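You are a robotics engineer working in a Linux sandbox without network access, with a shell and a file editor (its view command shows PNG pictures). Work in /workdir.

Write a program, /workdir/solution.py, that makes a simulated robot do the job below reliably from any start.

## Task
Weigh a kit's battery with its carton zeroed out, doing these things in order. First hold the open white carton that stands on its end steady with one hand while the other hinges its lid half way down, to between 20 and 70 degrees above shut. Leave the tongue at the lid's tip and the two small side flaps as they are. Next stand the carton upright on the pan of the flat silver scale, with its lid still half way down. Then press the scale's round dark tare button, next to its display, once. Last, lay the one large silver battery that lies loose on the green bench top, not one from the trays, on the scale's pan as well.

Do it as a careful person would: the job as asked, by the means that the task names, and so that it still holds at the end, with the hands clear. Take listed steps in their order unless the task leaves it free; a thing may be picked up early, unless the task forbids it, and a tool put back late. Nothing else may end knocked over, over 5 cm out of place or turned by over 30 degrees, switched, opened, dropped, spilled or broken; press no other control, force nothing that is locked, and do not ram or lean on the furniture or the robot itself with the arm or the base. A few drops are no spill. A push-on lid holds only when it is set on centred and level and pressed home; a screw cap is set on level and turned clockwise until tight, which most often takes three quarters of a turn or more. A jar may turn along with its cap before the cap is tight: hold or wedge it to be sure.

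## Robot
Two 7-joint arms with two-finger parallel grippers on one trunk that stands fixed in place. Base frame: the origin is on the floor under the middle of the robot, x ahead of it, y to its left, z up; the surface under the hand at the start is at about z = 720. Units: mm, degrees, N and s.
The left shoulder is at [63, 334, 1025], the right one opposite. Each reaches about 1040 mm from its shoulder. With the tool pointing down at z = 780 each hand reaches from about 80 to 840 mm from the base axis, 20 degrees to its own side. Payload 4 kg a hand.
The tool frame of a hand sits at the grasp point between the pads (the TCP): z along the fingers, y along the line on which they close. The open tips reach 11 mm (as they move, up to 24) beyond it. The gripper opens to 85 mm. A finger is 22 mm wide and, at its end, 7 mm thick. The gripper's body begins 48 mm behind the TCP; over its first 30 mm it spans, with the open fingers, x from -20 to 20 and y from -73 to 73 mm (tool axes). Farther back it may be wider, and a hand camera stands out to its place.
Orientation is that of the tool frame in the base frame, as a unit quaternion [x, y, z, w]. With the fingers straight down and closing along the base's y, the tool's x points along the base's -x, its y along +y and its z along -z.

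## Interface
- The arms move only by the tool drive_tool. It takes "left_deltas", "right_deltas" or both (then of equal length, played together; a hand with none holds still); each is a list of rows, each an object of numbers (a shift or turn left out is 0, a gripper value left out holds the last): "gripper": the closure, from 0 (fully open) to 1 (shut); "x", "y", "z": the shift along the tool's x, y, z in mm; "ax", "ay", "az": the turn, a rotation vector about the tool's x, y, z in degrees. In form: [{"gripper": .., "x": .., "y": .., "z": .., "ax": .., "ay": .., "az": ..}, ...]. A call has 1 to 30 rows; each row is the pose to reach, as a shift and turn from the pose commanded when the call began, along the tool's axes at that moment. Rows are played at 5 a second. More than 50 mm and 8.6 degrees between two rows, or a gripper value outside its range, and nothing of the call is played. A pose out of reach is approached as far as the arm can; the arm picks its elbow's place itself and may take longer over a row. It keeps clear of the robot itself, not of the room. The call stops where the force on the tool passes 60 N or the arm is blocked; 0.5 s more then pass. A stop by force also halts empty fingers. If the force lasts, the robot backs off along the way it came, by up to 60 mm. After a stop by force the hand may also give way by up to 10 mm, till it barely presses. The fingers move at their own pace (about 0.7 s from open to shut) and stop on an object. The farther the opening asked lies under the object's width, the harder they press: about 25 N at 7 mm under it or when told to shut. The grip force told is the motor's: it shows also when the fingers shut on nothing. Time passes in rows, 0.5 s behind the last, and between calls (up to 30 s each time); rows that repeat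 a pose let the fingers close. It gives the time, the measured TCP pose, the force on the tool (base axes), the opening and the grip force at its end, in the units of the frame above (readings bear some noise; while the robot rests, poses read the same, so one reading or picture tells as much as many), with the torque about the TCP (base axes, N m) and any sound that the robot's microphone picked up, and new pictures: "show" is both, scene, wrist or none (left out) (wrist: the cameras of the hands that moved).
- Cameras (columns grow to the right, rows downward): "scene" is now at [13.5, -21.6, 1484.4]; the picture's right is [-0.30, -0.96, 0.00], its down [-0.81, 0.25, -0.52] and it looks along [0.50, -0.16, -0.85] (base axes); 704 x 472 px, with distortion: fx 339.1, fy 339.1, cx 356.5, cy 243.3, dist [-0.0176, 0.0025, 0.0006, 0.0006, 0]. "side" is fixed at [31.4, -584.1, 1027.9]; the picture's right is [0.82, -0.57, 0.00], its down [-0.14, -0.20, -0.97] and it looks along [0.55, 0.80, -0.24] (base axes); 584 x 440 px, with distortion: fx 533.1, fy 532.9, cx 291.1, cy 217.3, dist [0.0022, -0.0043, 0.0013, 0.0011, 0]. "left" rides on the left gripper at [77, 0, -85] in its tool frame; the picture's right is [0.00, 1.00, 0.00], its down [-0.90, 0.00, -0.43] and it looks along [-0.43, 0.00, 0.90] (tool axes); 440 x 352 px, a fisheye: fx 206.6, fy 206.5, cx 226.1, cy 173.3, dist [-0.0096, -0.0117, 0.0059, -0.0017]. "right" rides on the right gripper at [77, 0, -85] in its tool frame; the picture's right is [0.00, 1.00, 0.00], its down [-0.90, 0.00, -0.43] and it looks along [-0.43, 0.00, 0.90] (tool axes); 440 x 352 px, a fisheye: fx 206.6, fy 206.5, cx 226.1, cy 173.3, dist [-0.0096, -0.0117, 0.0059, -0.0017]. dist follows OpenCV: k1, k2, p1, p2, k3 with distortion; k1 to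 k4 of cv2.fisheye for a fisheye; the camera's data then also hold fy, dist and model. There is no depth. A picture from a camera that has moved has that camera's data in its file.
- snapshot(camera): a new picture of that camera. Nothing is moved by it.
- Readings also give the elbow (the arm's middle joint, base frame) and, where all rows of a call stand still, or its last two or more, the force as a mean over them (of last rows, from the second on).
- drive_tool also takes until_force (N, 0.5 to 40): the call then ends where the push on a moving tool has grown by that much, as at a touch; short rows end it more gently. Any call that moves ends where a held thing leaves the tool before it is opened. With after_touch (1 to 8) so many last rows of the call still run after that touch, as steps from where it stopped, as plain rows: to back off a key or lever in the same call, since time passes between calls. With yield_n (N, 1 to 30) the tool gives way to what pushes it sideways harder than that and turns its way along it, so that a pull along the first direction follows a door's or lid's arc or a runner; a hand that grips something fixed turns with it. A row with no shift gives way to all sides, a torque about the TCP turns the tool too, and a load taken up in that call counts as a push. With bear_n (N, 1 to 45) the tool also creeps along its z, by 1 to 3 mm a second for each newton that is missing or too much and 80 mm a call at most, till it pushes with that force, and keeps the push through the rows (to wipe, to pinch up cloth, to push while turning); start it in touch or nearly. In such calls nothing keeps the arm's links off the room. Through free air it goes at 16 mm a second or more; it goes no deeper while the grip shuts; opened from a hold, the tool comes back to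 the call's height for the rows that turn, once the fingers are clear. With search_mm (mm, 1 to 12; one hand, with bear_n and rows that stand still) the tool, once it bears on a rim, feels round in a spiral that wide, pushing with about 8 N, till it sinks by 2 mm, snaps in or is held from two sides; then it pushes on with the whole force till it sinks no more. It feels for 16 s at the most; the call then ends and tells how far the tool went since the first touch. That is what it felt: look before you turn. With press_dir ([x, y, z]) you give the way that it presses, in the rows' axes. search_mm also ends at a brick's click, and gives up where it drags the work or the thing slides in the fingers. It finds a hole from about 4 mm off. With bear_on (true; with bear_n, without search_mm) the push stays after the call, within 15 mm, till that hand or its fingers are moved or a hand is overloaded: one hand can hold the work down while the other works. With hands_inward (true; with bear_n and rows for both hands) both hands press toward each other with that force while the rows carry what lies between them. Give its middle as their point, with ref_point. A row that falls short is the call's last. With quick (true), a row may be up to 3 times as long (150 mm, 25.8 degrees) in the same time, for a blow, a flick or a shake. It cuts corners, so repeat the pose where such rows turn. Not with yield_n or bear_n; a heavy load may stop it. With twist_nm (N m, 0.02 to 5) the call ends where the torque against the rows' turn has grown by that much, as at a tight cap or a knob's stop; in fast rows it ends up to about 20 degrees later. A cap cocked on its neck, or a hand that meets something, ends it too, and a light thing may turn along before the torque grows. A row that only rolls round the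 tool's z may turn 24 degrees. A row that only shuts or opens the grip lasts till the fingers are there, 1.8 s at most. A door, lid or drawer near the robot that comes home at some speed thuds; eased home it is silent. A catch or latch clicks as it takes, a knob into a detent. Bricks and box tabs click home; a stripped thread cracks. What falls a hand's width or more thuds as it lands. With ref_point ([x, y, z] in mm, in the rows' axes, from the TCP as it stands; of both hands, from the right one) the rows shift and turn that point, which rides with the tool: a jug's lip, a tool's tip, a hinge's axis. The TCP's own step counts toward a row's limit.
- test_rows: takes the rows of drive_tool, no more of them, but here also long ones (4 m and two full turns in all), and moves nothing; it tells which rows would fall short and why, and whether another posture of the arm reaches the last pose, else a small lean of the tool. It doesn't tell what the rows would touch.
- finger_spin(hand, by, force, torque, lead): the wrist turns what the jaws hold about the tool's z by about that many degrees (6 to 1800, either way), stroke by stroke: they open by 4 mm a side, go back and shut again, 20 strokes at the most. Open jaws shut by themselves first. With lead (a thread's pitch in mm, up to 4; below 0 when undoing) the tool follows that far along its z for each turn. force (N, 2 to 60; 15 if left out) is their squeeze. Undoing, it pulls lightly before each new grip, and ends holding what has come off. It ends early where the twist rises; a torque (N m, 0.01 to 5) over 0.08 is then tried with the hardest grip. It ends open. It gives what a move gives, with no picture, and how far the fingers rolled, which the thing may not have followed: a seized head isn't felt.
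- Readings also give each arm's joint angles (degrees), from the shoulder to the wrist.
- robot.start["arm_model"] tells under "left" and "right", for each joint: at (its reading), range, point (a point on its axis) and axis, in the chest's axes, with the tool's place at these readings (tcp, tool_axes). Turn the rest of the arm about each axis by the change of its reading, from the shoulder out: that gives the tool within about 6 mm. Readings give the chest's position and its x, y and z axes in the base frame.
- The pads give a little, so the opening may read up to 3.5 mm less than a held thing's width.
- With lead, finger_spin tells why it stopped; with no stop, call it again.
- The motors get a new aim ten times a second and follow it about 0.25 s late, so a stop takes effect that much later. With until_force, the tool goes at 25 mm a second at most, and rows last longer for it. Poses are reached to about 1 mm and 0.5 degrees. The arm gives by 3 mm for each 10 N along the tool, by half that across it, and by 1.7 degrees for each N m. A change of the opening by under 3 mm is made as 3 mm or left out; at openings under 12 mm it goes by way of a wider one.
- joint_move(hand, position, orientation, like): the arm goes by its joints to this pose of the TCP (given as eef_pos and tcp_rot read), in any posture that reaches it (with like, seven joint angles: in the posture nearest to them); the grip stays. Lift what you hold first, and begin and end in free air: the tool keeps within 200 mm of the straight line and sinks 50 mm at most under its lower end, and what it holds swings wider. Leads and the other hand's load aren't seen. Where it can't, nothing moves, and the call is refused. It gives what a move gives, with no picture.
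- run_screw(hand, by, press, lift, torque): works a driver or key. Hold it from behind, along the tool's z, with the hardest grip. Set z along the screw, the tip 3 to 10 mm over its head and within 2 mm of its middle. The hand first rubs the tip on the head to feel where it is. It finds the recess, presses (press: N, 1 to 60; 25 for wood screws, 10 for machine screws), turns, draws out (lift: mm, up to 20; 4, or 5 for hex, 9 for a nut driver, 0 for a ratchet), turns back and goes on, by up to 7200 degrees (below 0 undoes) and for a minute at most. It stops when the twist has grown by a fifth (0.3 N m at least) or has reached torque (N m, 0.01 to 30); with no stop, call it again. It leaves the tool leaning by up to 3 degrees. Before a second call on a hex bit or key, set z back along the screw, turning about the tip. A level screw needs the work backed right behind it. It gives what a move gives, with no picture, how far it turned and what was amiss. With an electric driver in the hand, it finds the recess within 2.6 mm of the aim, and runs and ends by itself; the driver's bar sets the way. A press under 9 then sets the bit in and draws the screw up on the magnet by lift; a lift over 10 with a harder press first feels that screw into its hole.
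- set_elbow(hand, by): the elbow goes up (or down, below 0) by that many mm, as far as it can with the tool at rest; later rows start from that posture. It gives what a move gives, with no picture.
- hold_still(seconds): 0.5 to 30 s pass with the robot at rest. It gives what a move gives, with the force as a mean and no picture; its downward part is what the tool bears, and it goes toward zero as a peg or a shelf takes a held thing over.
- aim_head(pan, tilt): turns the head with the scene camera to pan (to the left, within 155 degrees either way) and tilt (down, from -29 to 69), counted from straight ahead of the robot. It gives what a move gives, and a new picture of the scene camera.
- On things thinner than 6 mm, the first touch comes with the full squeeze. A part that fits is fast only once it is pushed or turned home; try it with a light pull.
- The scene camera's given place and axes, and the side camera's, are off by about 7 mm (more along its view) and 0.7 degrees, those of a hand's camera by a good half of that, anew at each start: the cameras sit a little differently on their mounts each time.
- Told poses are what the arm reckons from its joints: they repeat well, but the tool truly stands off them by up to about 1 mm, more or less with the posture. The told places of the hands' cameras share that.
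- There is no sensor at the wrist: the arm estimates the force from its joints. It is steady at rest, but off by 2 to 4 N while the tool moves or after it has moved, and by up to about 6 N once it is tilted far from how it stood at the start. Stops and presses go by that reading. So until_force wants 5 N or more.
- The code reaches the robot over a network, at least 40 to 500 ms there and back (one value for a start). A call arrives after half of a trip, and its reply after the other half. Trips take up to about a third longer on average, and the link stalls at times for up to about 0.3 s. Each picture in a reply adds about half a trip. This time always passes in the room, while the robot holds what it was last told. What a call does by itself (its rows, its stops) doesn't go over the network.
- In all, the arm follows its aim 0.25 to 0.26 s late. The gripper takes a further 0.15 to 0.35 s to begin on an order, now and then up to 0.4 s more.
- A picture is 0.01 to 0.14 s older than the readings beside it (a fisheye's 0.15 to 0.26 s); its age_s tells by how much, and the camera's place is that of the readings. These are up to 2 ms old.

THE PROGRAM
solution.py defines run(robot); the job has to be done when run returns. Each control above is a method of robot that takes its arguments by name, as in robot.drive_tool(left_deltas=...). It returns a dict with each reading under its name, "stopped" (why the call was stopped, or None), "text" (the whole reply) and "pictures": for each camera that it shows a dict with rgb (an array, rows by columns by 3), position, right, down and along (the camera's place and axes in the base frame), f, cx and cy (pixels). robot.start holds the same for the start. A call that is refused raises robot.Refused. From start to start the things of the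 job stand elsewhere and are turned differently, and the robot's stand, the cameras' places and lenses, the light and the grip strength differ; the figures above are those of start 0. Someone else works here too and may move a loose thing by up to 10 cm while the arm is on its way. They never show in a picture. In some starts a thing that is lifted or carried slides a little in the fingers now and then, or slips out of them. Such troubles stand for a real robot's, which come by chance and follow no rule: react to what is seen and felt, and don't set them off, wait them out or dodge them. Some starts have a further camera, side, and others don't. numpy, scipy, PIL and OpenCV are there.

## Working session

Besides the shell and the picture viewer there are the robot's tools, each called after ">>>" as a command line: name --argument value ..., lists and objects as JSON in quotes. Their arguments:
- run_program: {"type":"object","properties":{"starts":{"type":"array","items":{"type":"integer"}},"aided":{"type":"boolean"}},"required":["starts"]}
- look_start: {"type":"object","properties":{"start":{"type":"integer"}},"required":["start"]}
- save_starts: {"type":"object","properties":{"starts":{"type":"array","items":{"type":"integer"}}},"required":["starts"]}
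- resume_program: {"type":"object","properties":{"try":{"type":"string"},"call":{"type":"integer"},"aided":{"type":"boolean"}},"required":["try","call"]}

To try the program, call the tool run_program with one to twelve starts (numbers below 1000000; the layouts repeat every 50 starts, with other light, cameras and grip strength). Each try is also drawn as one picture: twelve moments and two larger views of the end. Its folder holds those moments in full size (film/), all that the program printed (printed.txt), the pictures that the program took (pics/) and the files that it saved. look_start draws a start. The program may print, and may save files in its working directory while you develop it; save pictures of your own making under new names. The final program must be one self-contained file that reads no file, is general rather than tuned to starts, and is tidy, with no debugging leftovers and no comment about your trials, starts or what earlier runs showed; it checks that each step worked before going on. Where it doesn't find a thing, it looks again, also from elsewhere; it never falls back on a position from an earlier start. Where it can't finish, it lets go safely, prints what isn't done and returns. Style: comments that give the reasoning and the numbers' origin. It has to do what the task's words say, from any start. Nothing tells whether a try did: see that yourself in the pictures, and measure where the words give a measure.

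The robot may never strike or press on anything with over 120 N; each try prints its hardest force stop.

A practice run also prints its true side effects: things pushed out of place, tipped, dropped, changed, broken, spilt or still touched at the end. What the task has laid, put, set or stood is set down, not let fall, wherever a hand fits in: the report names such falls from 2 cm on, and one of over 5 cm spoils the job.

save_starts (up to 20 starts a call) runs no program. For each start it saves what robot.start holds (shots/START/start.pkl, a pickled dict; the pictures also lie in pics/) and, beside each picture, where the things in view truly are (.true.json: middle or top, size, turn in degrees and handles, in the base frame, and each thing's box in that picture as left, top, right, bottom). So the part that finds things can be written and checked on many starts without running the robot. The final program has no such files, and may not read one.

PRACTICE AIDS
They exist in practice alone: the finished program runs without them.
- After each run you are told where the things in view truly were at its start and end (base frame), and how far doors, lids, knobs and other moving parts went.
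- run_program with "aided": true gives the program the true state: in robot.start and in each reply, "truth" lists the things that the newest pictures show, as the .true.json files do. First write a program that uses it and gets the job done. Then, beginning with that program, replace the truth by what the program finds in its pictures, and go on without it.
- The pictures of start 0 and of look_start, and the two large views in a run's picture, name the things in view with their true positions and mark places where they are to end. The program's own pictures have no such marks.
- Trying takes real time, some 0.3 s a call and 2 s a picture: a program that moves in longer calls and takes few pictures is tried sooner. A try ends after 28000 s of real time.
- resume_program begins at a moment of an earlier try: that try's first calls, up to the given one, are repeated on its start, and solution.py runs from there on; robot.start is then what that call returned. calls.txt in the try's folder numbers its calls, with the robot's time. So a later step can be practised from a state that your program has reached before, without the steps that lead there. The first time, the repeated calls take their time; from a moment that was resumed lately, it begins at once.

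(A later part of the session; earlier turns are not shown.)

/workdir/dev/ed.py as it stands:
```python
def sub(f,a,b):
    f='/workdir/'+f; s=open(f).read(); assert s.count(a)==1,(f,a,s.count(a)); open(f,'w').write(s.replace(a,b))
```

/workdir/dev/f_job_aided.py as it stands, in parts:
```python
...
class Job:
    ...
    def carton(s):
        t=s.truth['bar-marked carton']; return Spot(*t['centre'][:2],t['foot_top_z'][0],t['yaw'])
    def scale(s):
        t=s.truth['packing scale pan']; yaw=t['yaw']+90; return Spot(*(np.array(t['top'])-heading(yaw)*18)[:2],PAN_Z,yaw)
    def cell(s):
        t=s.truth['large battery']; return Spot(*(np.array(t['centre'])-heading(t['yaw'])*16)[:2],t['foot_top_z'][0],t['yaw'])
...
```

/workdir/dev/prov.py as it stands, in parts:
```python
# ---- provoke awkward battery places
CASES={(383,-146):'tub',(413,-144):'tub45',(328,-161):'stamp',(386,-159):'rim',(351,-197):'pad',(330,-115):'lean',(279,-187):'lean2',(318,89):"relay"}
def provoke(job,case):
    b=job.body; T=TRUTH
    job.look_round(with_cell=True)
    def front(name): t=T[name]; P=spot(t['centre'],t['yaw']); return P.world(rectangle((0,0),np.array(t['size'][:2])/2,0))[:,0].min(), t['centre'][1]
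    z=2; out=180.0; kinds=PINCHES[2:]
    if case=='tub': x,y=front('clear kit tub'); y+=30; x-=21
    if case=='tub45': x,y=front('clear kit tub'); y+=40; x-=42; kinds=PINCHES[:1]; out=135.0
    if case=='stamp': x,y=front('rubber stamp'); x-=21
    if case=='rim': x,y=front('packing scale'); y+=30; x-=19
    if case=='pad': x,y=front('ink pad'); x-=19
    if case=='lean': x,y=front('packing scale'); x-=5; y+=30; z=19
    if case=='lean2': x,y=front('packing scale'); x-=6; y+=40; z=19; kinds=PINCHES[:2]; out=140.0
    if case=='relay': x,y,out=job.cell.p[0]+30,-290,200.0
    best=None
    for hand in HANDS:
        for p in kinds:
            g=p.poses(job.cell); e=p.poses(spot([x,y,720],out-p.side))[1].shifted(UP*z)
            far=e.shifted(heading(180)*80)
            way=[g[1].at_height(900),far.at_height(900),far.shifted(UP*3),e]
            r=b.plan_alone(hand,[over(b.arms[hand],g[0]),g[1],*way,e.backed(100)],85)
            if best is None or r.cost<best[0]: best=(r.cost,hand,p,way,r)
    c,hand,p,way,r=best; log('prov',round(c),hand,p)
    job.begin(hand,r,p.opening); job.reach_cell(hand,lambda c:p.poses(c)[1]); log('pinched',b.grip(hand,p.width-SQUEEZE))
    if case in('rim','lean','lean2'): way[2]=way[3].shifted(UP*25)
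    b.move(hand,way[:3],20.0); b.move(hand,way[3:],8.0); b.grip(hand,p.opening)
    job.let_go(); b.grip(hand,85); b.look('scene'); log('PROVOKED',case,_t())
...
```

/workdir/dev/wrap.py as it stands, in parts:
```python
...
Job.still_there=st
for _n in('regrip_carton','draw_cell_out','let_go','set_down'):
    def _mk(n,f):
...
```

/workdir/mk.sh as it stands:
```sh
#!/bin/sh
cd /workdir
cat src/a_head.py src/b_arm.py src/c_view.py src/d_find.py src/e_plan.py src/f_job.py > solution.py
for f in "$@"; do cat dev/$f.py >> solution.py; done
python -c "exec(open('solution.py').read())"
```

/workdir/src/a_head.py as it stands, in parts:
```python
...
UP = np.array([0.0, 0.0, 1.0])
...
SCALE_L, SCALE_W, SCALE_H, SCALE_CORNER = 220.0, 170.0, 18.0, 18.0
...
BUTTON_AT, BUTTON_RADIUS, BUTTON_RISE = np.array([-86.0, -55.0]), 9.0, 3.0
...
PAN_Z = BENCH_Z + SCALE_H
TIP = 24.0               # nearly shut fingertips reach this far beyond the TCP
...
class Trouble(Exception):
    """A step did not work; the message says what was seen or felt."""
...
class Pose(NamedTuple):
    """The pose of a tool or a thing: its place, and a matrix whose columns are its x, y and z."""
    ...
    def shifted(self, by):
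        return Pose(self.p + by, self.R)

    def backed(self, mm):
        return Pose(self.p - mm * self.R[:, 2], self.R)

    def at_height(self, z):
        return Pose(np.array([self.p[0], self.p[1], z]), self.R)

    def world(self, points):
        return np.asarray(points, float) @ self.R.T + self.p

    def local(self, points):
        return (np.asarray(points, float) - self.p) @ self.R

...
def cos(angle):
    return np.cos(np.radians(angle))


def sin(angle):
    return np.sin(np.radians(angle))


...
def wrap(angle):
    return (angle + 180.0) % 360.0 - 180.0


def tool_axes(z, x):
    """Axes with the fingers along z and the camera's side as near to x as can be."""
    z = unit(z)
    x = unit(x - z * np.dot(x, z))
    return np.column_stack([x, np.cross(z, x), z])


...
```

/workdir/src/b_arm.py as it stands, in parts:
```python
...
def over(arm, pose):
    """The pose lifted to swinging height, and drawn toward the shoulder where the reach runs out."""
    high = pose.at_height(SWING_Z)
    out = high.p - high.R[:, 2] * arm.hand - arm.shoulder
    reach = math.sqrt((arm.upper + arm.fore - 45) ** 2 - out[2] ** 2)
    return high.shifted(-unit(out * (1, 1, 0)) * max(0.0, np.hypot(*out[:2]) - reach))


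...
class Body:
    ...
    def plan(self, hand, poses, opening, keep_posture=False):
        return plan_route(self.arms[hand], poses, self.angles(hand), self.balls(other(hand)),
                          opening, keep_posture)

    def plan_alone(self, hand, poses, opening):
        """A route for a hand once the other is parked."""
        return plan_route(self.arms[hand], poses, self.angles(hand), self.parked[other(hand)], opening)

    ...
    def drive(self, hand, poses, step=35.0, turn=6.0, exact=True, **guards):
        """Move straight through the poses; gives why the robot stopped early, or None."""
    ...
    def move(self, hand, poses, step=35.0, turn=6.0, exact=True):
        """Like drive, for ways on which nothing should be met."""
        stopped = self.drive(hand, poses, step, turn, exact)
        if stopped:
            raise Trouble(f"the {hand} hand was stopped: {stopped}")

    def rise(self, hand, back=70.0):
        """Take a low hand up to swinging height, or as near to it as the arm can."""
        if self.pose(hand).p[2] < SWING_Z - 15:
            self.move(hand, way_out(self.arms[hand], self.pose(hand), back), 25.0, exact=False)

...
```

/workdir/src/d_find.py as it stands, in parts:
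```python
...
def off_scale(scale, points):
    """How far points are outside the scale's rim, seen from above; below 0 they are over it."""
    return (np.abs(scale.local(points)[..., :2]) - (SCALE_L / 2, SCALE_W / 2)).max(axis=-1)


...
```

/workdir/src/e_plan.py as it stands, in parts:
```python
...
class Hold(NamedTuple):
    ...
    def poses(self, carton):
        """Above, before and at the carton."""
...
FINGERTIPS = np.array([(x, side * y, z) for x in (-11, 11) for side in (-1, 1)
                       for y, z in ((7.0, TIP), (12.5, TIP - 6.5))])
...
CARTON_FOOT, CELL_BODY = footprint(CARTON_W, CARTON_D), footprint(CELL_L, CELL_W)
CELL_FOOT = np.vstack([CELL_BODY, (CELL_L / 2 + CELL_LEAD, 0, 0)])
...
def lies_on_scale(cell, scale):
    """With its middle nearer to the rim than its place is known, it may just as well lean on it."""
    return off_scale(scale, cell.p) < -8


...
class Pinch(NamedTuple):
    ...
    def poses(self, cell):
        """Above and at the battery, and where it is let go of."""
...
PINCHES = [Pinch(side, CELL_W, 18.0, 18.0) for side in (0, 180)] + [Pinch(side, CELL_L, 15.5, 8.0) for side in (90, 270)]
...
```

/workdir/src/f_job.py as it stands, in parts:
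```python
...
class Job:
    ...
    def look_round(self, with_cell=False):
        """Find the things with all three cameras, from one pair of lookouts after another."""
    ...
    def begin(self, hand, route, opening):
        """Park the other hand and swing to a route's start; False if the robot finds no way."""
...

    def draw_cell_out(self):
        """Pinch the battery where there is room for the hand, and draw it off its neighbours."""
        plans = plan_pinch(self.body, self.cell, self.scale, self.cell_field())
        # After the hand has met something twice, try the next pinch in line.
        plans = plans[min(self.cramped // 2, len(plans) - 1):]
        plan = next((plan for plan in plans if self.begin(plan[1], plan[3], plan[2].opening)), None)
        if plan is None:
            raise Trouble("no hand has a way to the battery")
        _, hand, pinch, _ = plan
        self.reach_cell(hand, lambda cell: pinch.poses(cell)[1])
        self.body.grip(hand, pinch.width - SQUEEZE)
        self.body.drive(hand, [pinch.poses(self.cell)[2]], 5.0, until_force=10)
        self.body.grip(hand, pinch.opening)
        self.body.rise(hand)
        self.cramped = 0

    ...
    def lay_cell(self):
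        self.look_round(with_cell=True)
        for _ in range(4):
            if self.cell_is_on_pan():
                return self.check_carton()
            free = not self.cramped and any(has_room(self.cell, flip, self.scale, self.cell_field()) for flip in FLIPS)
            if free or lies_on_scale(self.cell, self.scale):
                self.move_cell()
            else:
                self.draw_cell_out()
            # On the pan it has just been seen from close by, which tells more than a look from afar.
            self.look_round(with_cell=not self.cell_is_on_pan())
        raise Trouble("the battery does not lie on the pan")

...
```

>>> run_program --starts '[2,12,17,24,20,15]' --aided true

```text
start 2: the program ran to its end; ended at 214 s after 112 calls; force stops 0; side effects: none; picture: runs/012_start2/film.png
truly, at the start (base frame, mm): bar-marked carton middle [464.0, 21.0, 769.0], turned 1.0 degrees; bar-marked carton lid middle [464.0, 37.0, 827.0], turned to 118.0 degrees (shut 0.0, open 150.0); packing scale pan top [668.0, 180.0, 738.0], turned -90.0 degrees; packing scale tare button middle [564.0, 125.0, 739.0], slid to -0.0 (shut 0.0, open 2.0); large battery middle [383.0, -146.0, 724.0], turned 59.0 degrees; kit tub lid middle [610.0, -285.0, 826.0], turned 90.0 degrees; bar-marked carton plain-side flap middle [496.0, 24.0, 824.0], turned to 100.0 degrees (shut 0.0, open 120.0); clear kit tub middle [610.0, -285.0, 770.0], turned 90.0 degrees; bar-marked carton tongue middle [464.0, 44.0, 841.0], turned to 106.0 degrees (shut 18.0, open 108.0); bar-marked carton seam-side flap middle [432.0, 22.0, 824.0], turned to 100.0 degrees (shut 0.0, open 120.0); ink pad middle [630.0, -100.0, 728.0], turned 90.0 degrees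; rubber stamp middle [580.0, 20.0, 759.0], turned 95.0 degrees; packing scale middle [650.0, 180.0, 729.0], turned -90.0 degrees; sealed kit carton middle [580.0, 400.0, 731.0], turned 170.0 degrees; tape dispenser middle [790.0, -290.0, 756.0], turned 114.0 degrees; lot card middle [800.0, -100.0, 720.0], turned 99.0 degrees
truly, at the end (base frame, mm): bar-marked carton middle [464.0, 21.0, 769.0], turned 1.0 degrees; bar-marked carton lid middle [464.0, 37.0, 827.0], turned to 118.0 degrees (shut 0.0, open 150.0); packing scale pan top [668.0, 180.0, 738.0], turned -90.0 degrees; packing scale tare button middle [564.0, 125.0, 739.0], slid to -0.0 (shut 0.0, open 2.0); large battery middle [651.0, 185.0, 742.0], turned 75.0 degrees; kit tub lid middle [610.0, -285.0, 826.0], turned 90.0 degrees; clear kit tub middle [610.0, -285.0, 770.0], turned 90.0 degrees; bar-marked carton tongue middle [464.0, 44.0, 841.0], turned to 106.0 degrees (shut 18.0, open 108.0); bar-marked carton plain-side flap middle [496.0, 24.0, 824.0], turned to 100.0 degrees (shut 0.0, open 120.0); sealed kit carton middle [580.0, 400.0, 731.0], turned 170.0 degrees; sealed kit carton middle [570.0, 530.0, 731.0], turned -175.0 degrees; ink pad middle [630.0, -100.0, 728.0], turned 90.0 degrees; packing scale middle [650.0, 180.0, 729.0], turned -90.0 degrees; rubber stamp middle [580.0, 20.0, 759.0], turned 95.0 degrees; tester power switch middle [405.0, 697.0, 768.0], slid to -0.0 (shut 0.0, open 12.0)
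truly, parts that move: bar-marked carton lid turns from 0 (shut) to 150 (open) degrees: 118 at the start, 118 to 118 on the way, 118 at the end; packing scale tare button slides from 0 (shut) to 2 (open) mm: -0 at the start, -0 to -0 on the way, -0 at the end; bar-marked carton plain-side flap turns from 0 (shut) to 120 (open) degrees: 100 at the start, 100 to 100 on the way, 100 at the end; bar-marked carton tongue turns from 18 (shut) to 108 (open) degrees: 106 at the start, 106 to 106 on the way, 106 at the end; bar-marked carton seam-side flap turns from 0 (shut) to 120 (open) degrees: 100 at the start, 100 to 100 on the way, 100 at the end; tester power switch slides from 0 (shut) to 12 (open) mm: -0 at the start, -0 to -0 on the way, -0 at the end; test key slides from 0 (shut) to 4 (open) mm: -0 at the start, -0 to -0 on the way, -0 at the end
tubTrue

start 12: the program ran to its end; ended at 220 s after 113 calls; force stops 0; side effects: none; picture: runs/012_start12/film.png
truly, at the start (base frame, mm): bar-marked carton middle [402.0, 68.0, 769.0], turned 12.0 degrees; bar-marked carton lid middle [399.0, 83.0, 827.0], turned to 118.0 degrees (shut 0.0, open 150.0); packing scale pan top [618.0, 130.0, 738.0], turned -90.0 degrees; packing scale tare button middle [514.0, 75.0, 739.0], slid to -0.0 (shut 0.0, open 2.0); large battery middle [413.0, -144.0, 724.0], turned 170.0 degrees; bar-marked carton tongue middle [397.0, 90.0, 841.0], turned to 106.0 degrees (shut 18.0, open 108.0); bar-marked carton plain-side flap middle [433.0, 76.0, 824.0], turned to 100.0 degrees (shut 0.0, open 120.0); kit tub lid middle [560.0, -335.0, 826.0], turned 90.0 degrees; bar-marked carton seam-side flap middle [370.0, 63.0, 824.0], turned to 100.0 degrees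 (shut 0.0, open 120.0); sealed kit carton middle [530.0, 350.0, 731.0], turned 170.0 degrees; packing scale middle [600.0, 130.0, 729.0], turned -90.0 degrees; ink pad middle [580.0, -150.0, 728.0], turned 90.0 degrees; clear kit tub middle [560.0, -335.0, 770.0], turned 90.0 degrees; rubber stamp middle [530.0, -30.0, 759.0], turned 95.0 degrees; sealed kit carton middle [520.0, 480.0, 731.0], turned -175.0 degrees; lot card middle [750.0, -150.0, 720.0], turned 99.0 degrees
truly, at the end (base frame, mm): bar-marked carton middle [402.0, 68.0, 769.0], turned 12.0 degrees; bar-marked carton lid middle [399.0, 83.0, 827.0], turned to 118.0 degrees (shut 0.0, open 150.0); packing scale pan top [618.0, 130.0, 738.0], turned -90.0 degrees; packing scale tare button middle [514.0, 75.0, 739.0], slid to -0.0 (shut 0.0, open 2.0); large battery middle [606.0, 127.0, 742.0], turned 60.0 degrees; kit tub lid middle [560.0, -335.0, 826.0], turned 90.0 degrees; bar-marked carton tongue middle [397.0, 90.0, 841.0], turned to 106.0 degrees (shut 18.0, open 108.0); sealed kit carton middle [530.0, 350.0, 731.0], turned 170.0 degrees; clear kit tub middle [560.0, -335.0, 770.0], turned 90.0 degrees; bar-marked carton plain-side flap middle [433.0, 76.0, 824.0], turned to 100.0 degrees (shut 0.0, open 120.0); bar-marked carton seam-side flap middle [370.0, 63.0, 824.0], turned to 100.0 degrees (shut 0.0, open 120.0); sealed kit carton middle [520.0, 480.0, 731.0], turned -175.0 degrees; ink pad middle [580.0, -150.0, 728.0], turned 90.0 degrees; rubber stamp middle [530.0, -30.0, 759.0], turned 95.0 degrees; packing scale middle [600.0, 130.0, 729.0], turned -90.0 degrees; tester power switch middle [355.0, 647.0, 768.0], slid to -0.0 (shut 0.0, open 12.0)
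truly, parts that move: bar-marked carton lid turns from 0 (shut) to 150 (open) degrees: 118 at the start, 118 to 118 on the way, 118 at the end; packing scale tare button slides from 0 (shut) to 2 (open) mm: -0 at the start, -0 to -0 on the way, -0 at the end; bar-marked carton tongue turns from 18 (shut) to 108 (open) degrees: 106 at the start, 106 to 106 on the way, 106 at the end; bar-marked carton plain-side flap turns from 0 (shut) to 120 (open) degrees: 100 at the start, 100 to 100 on the way, 100 at the end; bar-marked carton seam-side flap turns from 0 (shut) to 120 (open) degrees: 100 at the start, 100 to 100 on the way, 100 at the end; tester power switch slides from 0 (shut) to 12 (open) mm: -0 at the start, -0 to -0 on the way, -0 at the end; test key slides from 0 (shut) to 4 (open) mm: -0 at the start, -0 to -0 on the way, -0 at the end; add key slides from 0 (shut) to 4 (open) mm: -0 at the start, -0 to -0 on the way, -0 at the end
tub45True

start 17: the program ran to its end; ended at 259 s after 139 calls; force stops 0; side effects: none; picture: runs/012_start17/film.png
truly, at the start (base frame, mm): bar-marked carton middle [483.0, 152.0, 769.0], turned -155.0 degrees; bar-marked carton lid middle [490.0, 138.0, 827.0], turned to 118.0 degrees (shut 0.0, open 150.0); packing scale pan top [668.0, 180.0, 738.0], turned -90.0 degrees; packing scale tare button middle [564.0, 125.0, 739.0], slid to -0.0 (shut 0.0, open 2.0); large battery middle [328.0, -161.0, 724.0], turned -109.0 degrees; bar-marked carton seam-side flap middle [513.0, 164.0, 824.0], turned to 100.0 degrees (shut 0.0, open 120.0); bar-marked carton tongue middle [493.0, 131.0, 841.0], turned to 106.0 degrees (shut 18.0, open 108.0); sealed kit carton middle [580.0, 400.0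, 731.0], turned 170.0 degrees; bar-marked carton plain-side flap middle [455.0, 137.0, 824.0], turned to 100.0 degrees (shut 0.0, open 120.0); sealed kit carton middle [570.0, 530.0, 731.0], turned -175.0 degrees; packing scale middle [650.0, 180.0, 729.0], turned -90.0 degrees; kit tub lid middle [610.0, -285.0, 826.0], turned 90.0 degrees; rubber stamp middle [580.0, 20.0, 759.0], turned 95.0 degrees; black parts bag middle [768.0, 481.0, 742.0]; ink pad middle [630.0, -100.0, 728.0], turned 90.0 degrees; clear kit tub middle [610.0, -285.0, 770.0], turned 90.0 degrees
truly, at the end (base frame, mm): bar-marked carton middle [483.0, 152.0, 769.0], turned -155.0 degrees; bar-marked carton lid middle [490.0, 138.0, 827.0], turned to 118.0 degrees (shut 0.0, open 150.0); packing scale pan top [668.0, 180.0, 738.0], turned -90.0 degrees; packing scale tare button middle [564.0, 125.0, 739.0], slid to -0.0 (shut 0.0, open 2.0); large battery middle [658.0, 183.0, 742.0], turned 75.0 degrees; bar-marked carton seam-side flap middle [513.0, 164.0, 824.0], turned to 100.0 degrees (shut 0.0, open 120.0); bar-marked carton tongue middle [493.0, 131.0, 841.0], turned to 106.0 degrees (shut 18.0, open 108.0); kit tub lid middle [610.0, -285.0, 826.0], turned 90.0 degrees; clear kit tub middle [610.0, -285.0, 770.0], turned 90.0 degrees; sealed kit carton middle [580.0, 400.0, 731.0], turned 170.0 degrees; sealed kit carton middle [570.0, 530.0, 731.0], turned -175.0 degrees; ink pad middle [630.0, -100.0, 728.0], turned 90.0 degrees; packing scale middle [650.0, 180.0, 729.0], turned -90.0 degrees; rubber stamp middle [580.0, 20.0, 759.0], turned 95.0 degrees; tester power switch middle [405.0, 697.0, 768.0], slid to -0.0 (shut 0.0, open 12.0)
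truly, parts that move: bar-marked carton lid turns from 0 (shut) to 150 (open) degrees: 118 at the start, 118 to 118 on the way, 118 at the end; packing scale tare button slides from 0 (shut) to 2 (open) mm: -0 at the start, -0 to -0 on the way, -0 at the end; bar-marked carton seam-side flap turns from 0 (shut) to 120 (open) degrees: 100 at the start, 100 to 100 on the way, 100 at the end; bar-marked carton tongue turns from 18 (shut) to 108 (open) degrees: 106 at the start, 106 to 106 on the way, 106 at the end; bar-marked carton plain-side flap turns from 0 (shut) to 120 (open) degrees: 100 at the start, 100 to 100 on the way, 100 at the end; tester power switch slides from 0 (shut) to 12 (open) mm: -0 at the start, -0 to -0 on the way, -0 at the end; test key slides from 0 (shut) to 4 (open) mm: -0 at the start, -0 to -0 on the way, -0 at the end
stampTrue

start 24: the program ran to its end; ended at 210 s after 115 calls; force stops 0; side effects: none; picture: runs/012_start24/film.png
truly, at the start (base frame, mm): bar-marked carton middle [514.0, 25.0, 769.0], turned 71.0 degrees; bar-marked carton lid middle [499.0, 30.0, 827.0], turned to 118.0 degrees (shut 0.0, open 150.0); packing scale pan top [718.0, 130.0, 738.0], turned -90.0 degrees; packing scale tare button middle [614.0, 75.0, 739.0], slid to -0.0 (shut 0.0, open 2.0); large battery middle [386.0, -159.0, 724.0], turned 98.0 degrees; bar-marked carton plain-side flap middle [523.0, 56.0, 824.0], turned to 100.0 degrees (shut 0.0, open 120.0); kit tub lid middle [660.0, -335.0, 826.0], turned 90.0 degrees; bar-marked carton seam-side flap middle [502.0, -5.0, 824.0], turned to 100.0 degrees (shut 0.0, open 120.0); bar-marked carton tongue middle [492.0, 33.0, 841.0], turned to 106.0 degrees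 (shut 18.0, open 108.0); sealed kit carton middle [630.0, 350.0, 731.0], turned 170.0 degrees; clear kit tub middle [660.0, -335.0, 770.0], turned 90.0 degrees; packing scale middle [700.0, 130.0, 729.0], turned -90.0 degrees; rubber stamp middle [630.0, -30.0, 759.0], turned 95.0 degrees; ink pad middle [680.0, -150.0, 728.0], turned 90.0 degrees; sealed kit carton middle [620.0, 480.0, 731.0], turned -175.0 degrees; black parts bag middle [818.0, 431.0, 742.0]
truly, at the end (base frame, mm): bar-marked carton middle [514.0, 25.0, 769.0], turned 71.0 degrees; bar-marked carton lid middle [499.0, 30.0, 827.0], turned to 118.0 degrees (shut 0.0, open 150.0); packing scale pan top [718.0, 130.0, 738.0], turned -90.0 degrees; packing scale tare button middle [614.0, 75.0, 739.0], slid to -0.0 (shut 0.0, open 2.0); large battery middle [699.0, 131.0, 742.0], turned 75.0 degrees; bar-marked carton seam-side flap middle [502.0, -5.0, 824.0], turned to 100.0 degrees (shut 0.0, open 120.0); bar-marked carton tongue middle [492.0, 33.0, 841.0], turned to 106.0 degrees (shut 18.0, open 108.0); kit tub lid middle [660.0, -335.0, 826.0], turned 90.0 degrees; bar-marked carton plain-side flap middle [523.0, 56.0, 824.0], turned to 100.0 degrees (shut 0.0, open 120.0); sealed kit carton middle [630.0, 350.0, 731.0], turned 170.0 degrees; clear kit tub middle [660.0, -335.0, 770.0], turned 90.0 degrees; sealed kit carton middle [620.0, 480.0, 731.0], turned -175.0 degrees; rubber stamp middle [630.0, -30.0, 759.0], turned 95.0 degrees; tester power switch middle [455.0, 647.0, 768.0], slid to -0.0 (shut 0.0, open 12.0); ink pad middle [680.0, -150.0, 728.0], turned 90.0 degrees; test key middle [454.0, 702.0, 765.0], slid to -0.0 (shut 0.0, open 4.0)
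truly, parts that move: bar-marked carton lid turns from 0 (shut) to 150 (open) degrees: 118 at the start, 118 to 118 on the way, 118 at the end; packing scale tare button slides from 0 (shut) to 2 (open) mm: -0 at the start, -0 to -0 on the way, -0 at the end; bar-marked carton plain-side flap turns from 0 (shut) to 120 (open) degrees: 100 at the start, 100 to 100 on the way, 100 at the end; bar-marked carton seam-side flap turns from 0 (shut) to 120 (open) degrees: 100 at the start, 100 to 100 on the way, 100 at the end; bar-marked carton tongue turns from 18 (shut) to 108 (open) degrees: 106 at the start, 106 to 106 on the way, 106 at the end; tester power switch slides from 0 (shut) to 12 (open) mm: -0 at the start, -0 to -0 on the way, -0 at the end; test key slides from 0 (shut) to 4 (open) mm: -0 at the start, -0 to -0 on the way, -0 at the end; add key slides from 0 (shut) to 4 (open) mm: -0 at the start, -0 to -0 on the way, -0 at the end
rimTrue

start 20: the program ran to its end; ended at 309 s after 121 calls; force stops 0; side effects: none; picture: runs/012_start20/film.png
truly, at the start (base frame, mm): bar-marked carton middle [384.0, 20.0, 769.0], turned 116.0 degrees; bar-marked carton lid middle [370.0, 13.0, 827.0], turned to 118.0 degrees (shut 0.0, open 150.0); packing scale pan top [618.0, 130.0, 738.0], turned -90.0 degrees; packing scale tare button middle [514.0, 75.0, 739.0], slid to -0.0 (shut 0.0, open 2.0); large battery middle [330.0, -115.0, 724.0], turned -92.0 degrees; kit tub lid middle [560.0, -335.0, 826.0], turned 90.0 degrees; bar-marked carton seam-side flap middle [396.0, -10.0, 824.0], turned to 100.0 degrees (shut 0.0, open 120.0); bar-marked carton tongue middle [363.0, 10.0, 841.0], turned to 106.0 degrees (shut 18.0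, open 108.0); rubber stamp middle [530.0, -30.0, 759.0], turned 95.0 degrees; ink pad middle [580.0, -150.0, 728.0], turned 90.0 degrees; clear kit tub middle [560.0, -335.0, 770.0], turned 90.0 degrees; bar-marked carton plain-side flap middle [368.0, 48.0, 824.0], turned to 100.0 degrees (shut 0.0, open 120.0); sealed kit carton middle [530.0, 350.0, 731.0], turned 170.0 degrees; lot card middle [750.0, -150.0, 720.0], turned 99.0 degrees; parts scoop middle [720.0, -15.0, 741.0], turned -175.0 degrees; sealed kit carton middle [520.0, 480.0, 731.0], turned -175.0 degrees
truly, at the end (base frame, mm): bar-marked carton middle [384.0, 20.0, 769.0], turned 116.0 degrees; bar-marked carton lid middle [370.0, 13.0, 827.0], turned to 118.0 degrees (shut 0.0, open 150.0); packing scale pan top [618.0, 130.0, 738.0], turned -90.0 degrees; packing scale tare button middle [514.0, 75.0, 739.0], slid to -0.0 (shut 0.0, open 2.0); large battery middle [459.0, 169.0, 734.0], turned 49.0 degrees; tester power switch middle [355.0, 647.0, 768.0], slid to -0.0 (shut 0.0, open 12.0); test key middle [354.0, 702.0, 765.0], slid to -0.0 (shut 0.0, open 4.0); charger tester middle [330.0, 700.0, 746.0], turned 90.0 degrees; kit tub lid middle [560.0, -335.0, 826.0], turned 90.0 degrees; sealed kit carton middle [520.0, 480.0, 731.0], turned -175.0 degrees; clear kit tub middle [560.0, -335.0, 770.0], turned 90.0 degrees; sealed kit carton middle [530.0, 350.0, 731.0], turned 170.0 degrees; ring-marked carton middle [568.0, 748.0, 731.0], turned 8.0 degrees; add key middle [343.0, 883.0, 759.0], slid to -0.0 (shut 0.0, open 4.0)
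truly, parts that move: bar-marked carton lid turns from 0 (shut) to 150 (open) degrees: 118 at the start, 118 to 118 on the way, 118 at the end; packing scale tare button slides from 0 (shut) to 2 (open) mm: -0 at the start, -0 to -0 on the way, -0 at the end; bar-marked carton seam-side flap turns from 0 (shut) to 120 (open) degrees: 100 at the start, 100 to 100 on the way, 100 at the end; bar-marked carton tongue turns from 18 (shut) to 108 (open) degrees: 106 at the start, 106 to 106 on the way, 106 at the end; bar-marked carton plain-side flap turns from 0 (shut) to 120 (open) degrees: 100 at the start, 100 to 100 on the way, 100 at the end; tester power switch slides from 0 (shut) to 12 (open) mm: -0 at the start, -0 to -0 on the way, -0 at the end; test key slides from 0 (shut) to 4 (open) mm: -0 at the start, -0 to -0 on the way, -0 at the end; add key slides from 0 (shut) to 4 (open) mm: -0 at the start, -0 to -0 on the way, -0 at the end
Trouble: the battery is not where it was.
Trouble: the battery is not where it was.
Trouble: the fingers did not close on the battery (opening 25 mm).
leanFalse

start 15: the program ran to its end; ended at 312 s after 130 calls; force stops 0; side effects: none; picture: runs/012_start15/film.png
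truly, at the start (base frame, mm): bar-marked carton middle [373.0, 37.0, 769.0], turned 79.0 degrees; bar-marked carton lid middle [358.0, 40.0, 827.0], turned to 118.0 degrees (shut 0.0, open 150.0); packing scale pan top [618.0, 130.0, 738.0], turned -90.0 degrees; packing scale tare button middle [514.0, 75.0, 739.0], slid to -0.0 (shut 0.0, open 2.0); large battery middle [279.0, -187.0, 724.0], turned 110.0 degrees; bar-marked carton plain-side flap middle [377.0, 69.0, 824.0], turned to 100.0 degrees (shut 0.0, open 120.0); bar-marked carton seam-side flap middle [365.0, 6.0, 824.0], turned to 100.0 degrees (shut 0.0, open 120.0); bar-marked carton tongue middle [351.0, 41.0, 841.0], turned to 106.0 degrees (shut 18.0, open 108.0); packing scale middle [600.0, 130.0, 729.0], turned -90.0 degrees; sealed kit carton middle [530.0, 350.0, 731.0], turned 170.0 degrees; rubber stamp middle [530.0, -30.0, 759.0], turned 95.0 degrees; kit tub lid middle [560.0, -335.0, 826.0], turned 90.0 degrees; ink pad middle [580.0, -150.0, 728.0], turned 90.0 degrees; clear kit tub middle [560.0, -335.0, 770.0], turned 90.0 degrees; sealed kit carton middle [520.0, 480.0, 731.0], turned -175.0 degrees; black parts bag middle [718.0, 431.0, 742.0]
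truly, at the end (base frame, mm): bar-marked carton middle [373.0, 37.0, 769.0], turned 79.0 degrees; bar-marked carton lid middle [358.0, 40.0, 827.0], turned to 118.0 degrees (shut 0.0, open 150.0); packing scale pan top [618.0, 130.0, 738.0], turned -90.0 degrees; packing scale tare button middle [514.0, 75.0, 739.0], slid to -0.0 (shut 0.0, open 2.0); large battery middle [479.0, 150.0, 739.0], turned -53.0 degrees; tester power switch middle [355.0, 647.0, 768.0], slid to -0.0 (shut 0.0, open 12.0); test key middle [354.0, 702.0, 765.0], slid to -0.0 (shut 0.0, open 4.0); charger tester middle [330.0, 700.0, 746.0], turned 90.0 degrees; kit tub lid middle [560.0, -335.0, 826.0], turned 90.0 degrees; sealed kit carton middle [520.0, 480.0, 731.0], turned -175.0 degrees; clear kit tub middle [560.0, -335.0, 770.0], turned 90.0 degrees; sealed kit carton middle [530.0, 350.0, 731.0], turned 170.0 degrees; ring-marked carton middle [568.0, 748.0, 731.0], turned 8.0 degrees; ring-marked carton seam-side flap middle [530.0, 798.0, 729.0], turned to 92.0 degrees (shut 0.0, open 120.0)
truly, parts that move: bar-marked carton lid turns from 0 (shut) to 150 (open) degrees: 118 at the start, 118 to 118 on the way, 118 at the end; packing scale tare button slides from 0 (shut) to 2 (open) mm: -0 at the start, -0 to -0 on the way, -0 at the end; bar-marked carton plain-side flap turns from 0 (shut) to 120 (open) degrees: 100 at the start, 100 to 100 on the way, 100 at the end; bar-marked carton seam-side flap turns from 0 (shut) to 120 (open) degrees: 100 at the start, 100 to 100 on the way, 100 at the end; bar-marked carton tongue turns from 18 (shut) to 108 (open) degrees: 106 at the start, 106 to 106 on the way, 106 at the end; tester power switch slides from 0 (shut) to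 12 (open) mm: -0 at the start, -0 to -0 on the way, -0 at the end; test key slides from 0 (shut) to 4 (open) mm: -0 at the start, -0 to -0 on the way, -0 at the end; ring-marked carton seam-side flap turns from 0 (shut) to 120 (open) degrees: 92 at the start, 92 to 92 on the way, 92 at the end
Trouble: the battery is not where it was.
Trouble: the hand met something beside the battery.
Trouble: the hand met something beside the battery.
Trouble: the battery is not where it was.
lean2False
```

```bash
cd /workdir; for n in 2 12 17 24; do echo == $n; sed -n '/PROVOKED/,$p' runs/012_start$n/log.txt | grep -e find_cell -e PROVOKED -e plan_pinch -e PRINT -e END| cut -c1-130; done;  for n in 20 15; do echo == $n; sed -n '/PROVOKED/,$p' runs/012_start$n/log.txt | grep -v -e find_scale -e find_carton -e let_go -e room| cut -c1-150; done
```

```text
== 2
   83 PROVOKED tub C(464 21 720 y1 t0) B(510 -254 720 y92 t0) S(650 180 720 y0 t0) lid 118
   93 find_cell #13 (511 -254 720 y92 t0) B(510 -254 720 y92 t0)
   93 plan_pinch [(117, 'left', 90, 15), (841, 'left', 0, 2), (3409, 'right', 180, 4), (5089, 'right', 270, 15)]
  143 find_cell #21 (427 -255 720 y92 t0) B(428 -255 720 y91 t0)
  214 PRINT tubTrue
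  214 END C(464 21 720 y1 t0) B(647 170 738 y75 t0) S(650 180 720 y0 t0) lid 118 closest (7, 'kit tub lid', 'left', 124)
== 12
   81 PROVOKED tub45 C(402 68 720 y12 t0) B(437 -293 720 y135 t0) S(600 130 720 y0 t0) lid 118
   90 find_cell #13 (439 -296 720 y135 t0) B(437 -293 720 y135 t0)
   90 plan_pinch [(7, 'left', 0, 7), (440, 'right', 90, 88), (1571, 'right', 270, 6), (4943, 'right', 180, 8)]
  140 find_cell #21 (382 -240 720 y135 t0) B(381 -238 720 y135 t0)
  219 PRINT tub45True
  219 END C(402 68 720 y12 t0) B(598 113 738 y60 t0) S(600 130 720 y0 t0) lid 118 closest (22, 'clear kit tub', 'left', 121)
== 17
   80 PROVOKED stamp C(483 152 720 y-155 t0) B(538 20 720 y-90 t0) S(650 180 720 y0 t0) lid 118
   89 find_cell #13 (541 19 720 y-88 t0) B(538 20 720 y-90 t0)
   89 plan_pinch [(792, 'left', 270, 7), (1727, 'left', 90, 26), (1914, 'left', 180, 2), (1974, 'right', 0, 2)]
  142 find_cell #21 (463 17 720 y-88 t0) B(459 18 720 y-89 t0)
  142 plan_pinch [(4, 'left', 270, 4), (68, 'right', 0, 2), (1112, 'left', 90, 26), (1192, 'left', 180, 3)]
  185 find_cell #29 (381 15 720 y-88 t0) B(378 17 720 y-89 t0)
  258 PRINT stampTrue
  258 END C(483 152 720 y-155 t0) B(654 168 738 y75 t0) S(650 180 720 y0 t0) lid 118 closest (26, 'rubber stamp', 'left', 126)
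== 24
   83 PROVOKED rim C(514 25 720 y71 t0) B(571 159 720 y90 t0) S(700 130 720 y0 t0) lid 118
   92 find_cell #13 (565 158 720 y91 t0) B(571 159 720 y90 t0)
   92 plan_pinch [(239, 'left', 90, 10), (296, 'left', 270, 28), (489, 'left', 0, 2), (1622, 'right', 180, 3)]
  144 find_cell #21 (486 160 720 y90 t0) B(490 159 720 y91 t0)
  210 PRINT rimTrue
  210 END C(514 25 720 y71 t0) B(695 116 738 y75 t0) S(700 130 720 y0 t0) lid 118 closest (81, 'parts scoop', 'left', 197)
== 20
   92 PROVOKED lean C(384 20 720 y116 t0) B(482 159 720 y90 t54) S(600 130 720 y0 t0) lid 118
  101 find_cell #13 (486 155 720 y91 t0) B(482 159 720 y90 t54)
  101 > draw_cell_out
  101 plan_pinch [(359, 'left', 270, 10), (799, 'right', 180, 2), (824, 'left', 0, 2), (857, 'right', 90, 10)]
  125 still #14 battery (483 159 720 y91 t0) 0.46 was (486 155 720 y91 t0) B(482 159 720 y90 t54)
  128 still #15 battery (483 154 720 y90 t0) 0.43 was (483 159 720 y91 t0) B(482 159 720 y90 t54)
  128 PRINT Trouble: the battery is not where it was.
  143 find_cell #18 (486 152 720 y90 t0) B(482 159 720 y90 t54)
  143 > draw_cell_out
  143 plan_pinch [(356, 'left', 270, 11), (709, 'right', 90, 10), (801, 'left', 0, 2), (1024, 'right', 180, 2)]
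  167 still #19 battery (485 154 720 y84 t0) 0.47 was (486 152 720 y90 t0) B(482 159 720 y90 t54)
  170 still #20 battery (483 156 720 y90 t0) 0.41 was (485 154 720 y84 t0) B(482 159 720 y90 t54)
  170 PRINT Trouble: the battery is not where it was.
  199 find_cell #23 (482 155 720 y89 t0) B(482 159 720 y90 t54)
  199 > draw_cell_out
  199 plan_pinch [(5, 'right', 90, 4), (211, 'right', 180, 2), (305, 'left', 270, 13), (527, 'left', 0, 2)]
  218 still #24 battery (485 160 720 y91 t0) 0.53 was (482 155 720 y89 t0) B(482 159 720 y90 t54)
  221 still #25 battery (487 159 720 y89 t0) 0.64 was (485 160 720 y91 t0) B(482 159 720 y90 t54)
  226 still #26 battery (490 159 720 y88 t0) 0.62 was (487 159 720 y89 t0) B(482 159 720 y90 t54)
  228 still #27 battery (490 158 720 y88 t0) 0.63 was (490 159 720 y88 t0) B(482 159 720 y90 t54)
  231 still #28 battery (494 166 720 y101 t0) 0.55 was (490 158 720 y88 t0) B(476 161 710 y81 t56)
  236    stop stopped in row 5 (right hand): the held thing left the tool; the commanded  None ('right', np.float64(740.9), np.float64(-0.0))
  241 < draw_cell_out
  248 find_cell #31 (496 187 738 y-153 t0) B(449 157 720 y49 t90)
  248 plan_cell [(12, 'left', 180.0, 7), (14, 'left', 0.0, 8), (20, 'right', 180.0, 14), (22, 'right', 0.0, 16), '(496 187 753 y-153 t0)', '(597 115 7
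  282 still #32 battery (501 191 738 y-149 t0) 0.38 was (496 187 738 y-153 t0) B(449 157 720 y49 t90)
  285 still #33 battery (493 186 738 y-142 t0) 0.38 was (501 191 738 y-149 t0) B(449 157 720 y49 t90)
  290 still #34 battery (493 184 738 y-143 t0) 0.32 was (493 186 738 y-142 t0) B(449 157 720 y49 t90)
  292 still #35 battery (493 184 738 y-142 t0) 0.32 was (493 184 738 y-143 t0) B(449 157 720 y49 t90)
  295 still #36 battery (493 183 738 y-143 t0) 0.33 was (493 184 738 y-142 t0) B(449 157 720 y49 t90)
  299 PRINT Trouble: the fingers did not close on the battery (opening 25 mm).
  308 PRINT leanFalse
  308 END C(384 20 720 y116 t0) B(449 157 720 y49 t90) S(600 130 720 y0 t0) lid 118 closest (93, 'rubber stamp', 'right', 231)
== 15
  137 PROVOKED lean2 C(373 37 720 y79 t0) B(471 164 720 y-49 t21) S(600 130 720 y0 t0) lid 118
  144 find_cell #19 (478 161 720 y-47 t0) B(471 164 720 y-49 t21)
  144 > draw_cell_out
  144 plan_pinch [(65, 'right', 180, 27), (320, 'left', 90, 3), (500, 'right', 0, 15), (718, 'left', 270, 8)]
  171 still #20 battery (474 162 720 y-47 t0) 0.65 was (478 161 720 y-47 t0) B(471 164 720 y-49 t21)
  174 still #21 battery (477 156 720 y-50 t0) 0.67 was (474 162 720 y-47 t0) B(471 164 720 y-49 t21)
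  179 still #22 battery (473 157 720 y-54 t0) 0.65 was (477 156 720 y-50 t0) B(471 164 720 y-49 t21)
  181 still #23 battery (472 156 720 y-54 t0) 0.65 was (473 157 720 y-54 t0) B(471 164 720 y-49 t21)
  184    stop stopped in row 5 (right hand): the force on the tool changed by as much as  None ('right', np.float64(755.6), np.float64(1.0))
  184 still #24 battery (472 156 720 y-55 t0) 0.61 was (472 156 720 y-54 t0) B(471 164 720 y-50 t21)
  184 PRINT Trouble: the hand met something beside the battery.
  205 find_cell #27 (477 160 720 y-49 t0) B(470 164 720 y-52 t21)
  205 > draw_cell_out
  205 plan_pinch [(70, 'right', 180, 35), (291, 'left', 90, 3), (515, 'right', 0, 13), (652, 'right', 270, 8)]
  230 still #28 battery (471 163 720 y-49 t0) 0.66 was (477 160 720 y-49 t0) B(470 164 720 y-52 t21)
  233 still #29 battery (476 156 720 y-52 t0) 0.67 was (471 163 720 y-49 t0) B(470 164 720 y-52 t21)
  238 still #30 battery (471 156 720 y-57 t0) 0.61 was (476 156 720 y-52 t0) B(470 164 720 y-52 t21)
  240 still #31 battery (471 156 720 y-58 t0) 0.65 was (471 156 720 y-57 t0) B(470 164 720 y-52 t21)
  243    stop stopped in row 5 (right hand): the force on the tool changed by as much as  None ('right', np.float64(755.4), np.float64(0.0))
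  243 still #32 battery (471 155 720 y-58 t0) 0.65 was (471 156 720 y-58 t0) B(469 164 720 y-53 t21)
  243 PRINT Trouble: the hand met something beside the battery.
  270 find_cell #35 (473 161 720 y-50 t0) B(469 163 720 y-53 t21)
  270 > draw_cell_out
  270 plan_pinch [(117, 'left', 180, 95), (163, 'right', 0, 12), (250, 'left', 90, 3), (434, 'right', 270, 2)]
  294 still #36 battery (467 164 720 y-52 t0) 0.62 was (473 161 720 y-50 t0) B(469 163 720 y-53 t21)
  296 still #37 battery (465 168 720 y-54 t0) 0.56 was (467 164 720 y-52 t0) B(469 163 720 y-53 t21)
  302 still #38 battery (467 173 720 y-49 t0) 0.46 was (465 168 720 y-54 t0) B(469 163 720 y-53 t21)
  304 still #39 battery (464 169 720 y-52 t0) 0.44 was (467 173 720 y-49 t0) B(469 163 720 y-53 t21)
  304 PRINT Trouble: the battery is not where it was.
  312 PRINT lean2False
  312 END C(373 37 720 y79 t0) B(469 163 720 y-53 t21) S(600 130 720 y0 t0) lid 118 closest (37, 'rubber stamp', 'right', 302)
```

```bash
cd /workdir; cat > /tmp/e.py <<'EOF'
exec(open('/workdir/dev/ed.py').read())
s=open('/workdir/src/e_plan.py').read()
s+='''def plan_sweep(body, cell, scale):
    """Ways to push a battery that leans on the scale off its rim: [(cost, hand, route)], best first."""
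    middle = scale.local(cell.p)[:2]
    axis = np.argmax(np.abs(middle) - (SCALE_L / 2, SCALE_W / 2))
    out = scale.R[:, axis] * np.sign(middle[axis])
    # Its part over the rim stands 9 mm higher than the scale. The shut fingers go through
    # there, 2 mm higher than the button, and lean outward to keep the wrist off the carton.
    corners = cell.world(CELL_BODY)
    high = np.average(corners, axis=0, weights=np.exp(-off_scale(scale, corners) / 8))
    rim = high - out * off_scale(scale, high)
    R = tool_axes(-UP * cos(15.0) - out * sin(15.0), out)
    tips = Pose(rim - R[:, 2] * TIP, R).at_height(PAN_Z + BUTTON_RISE + 2 - (FINGERTIPS @ R.T)[:, 2].min())
    start, end = tips.shifted(out * (off_scale(scale, cell.world(CELL_FOOT)).min() - 30.0)), tips.shifted(out * 25.0)
    routes = {hand: body.plan_alone(hand, [over(arm, start.backed(60.0)), start.backed(60.0), start, end], 0.0)
              for hand, arm in body.arms.items()}
    return sorted(((route.cost, hand, route) for hand, route in routes.items() if route.cost < 100), key=lambda plan: plan[0])


'''
open('/workdir/src/e_plan.py','w').write(s)
sub('src/f_job.py','''    def draw_cell_out(self):
''','''    def sweep_rim(self):
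        plans = plan_sweep(self.body, self.cell, self.scale)
        hand, route = next(((hand, route) for _, hand, route in plans if self.begin(hand, route, 0.0)), (None, None))
        if hand is None:
            raise Trouble("no hand has a way to the battery")
        self.body.move(hand, route.poses[1:2])
        self.body.drive(hand, route.poses[2:], 4.0, until_force=6)
        self.body.rise(hand)

    def draw_cell_out(self):
''')
sub('src/f_job.py','''        self.look_round(with_cell=True)
        for _ in range(4):
''','''        self.look_round(with_cell=True)
        # If it slipped out over the rim it may lean on that, and cannot be taken as it lies.
        if off_scale(self.scale, self.cell.world(CELL_BODY)).min() < 6 and not lies_on_scale(self.cell, self.scale):
            self.sweep_rim()
            self.look_round(with_cell=True)
        for _ in range(4):
''')
sub('dev/wrap.py',"'draw_cell_out'","'draw_cell_out','sweep_rim'")
sub('dev/prov.py',"    if case=='relay': x,y","    if case=='lean3': x,y=front('packing scale'); x-=12; y+=20; z=19; kinds=PINCHES[1:2]; out=170.0\n    if case=='relay': x,y")
sub('dev/prov.py',"(386,-159):'rim'","(386,-159):'lean3'")
sub('dev/prov.py',"('rim','lean','lean2')","('rim','lean','lean2','lean3')")
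sub('dev/prov.py',"(318,89)","(279,-187):'lean2',(233,-220)")
EOF
python /tmp/e.py; ./mk.sh wrap prov
```

```text
(no output)
```

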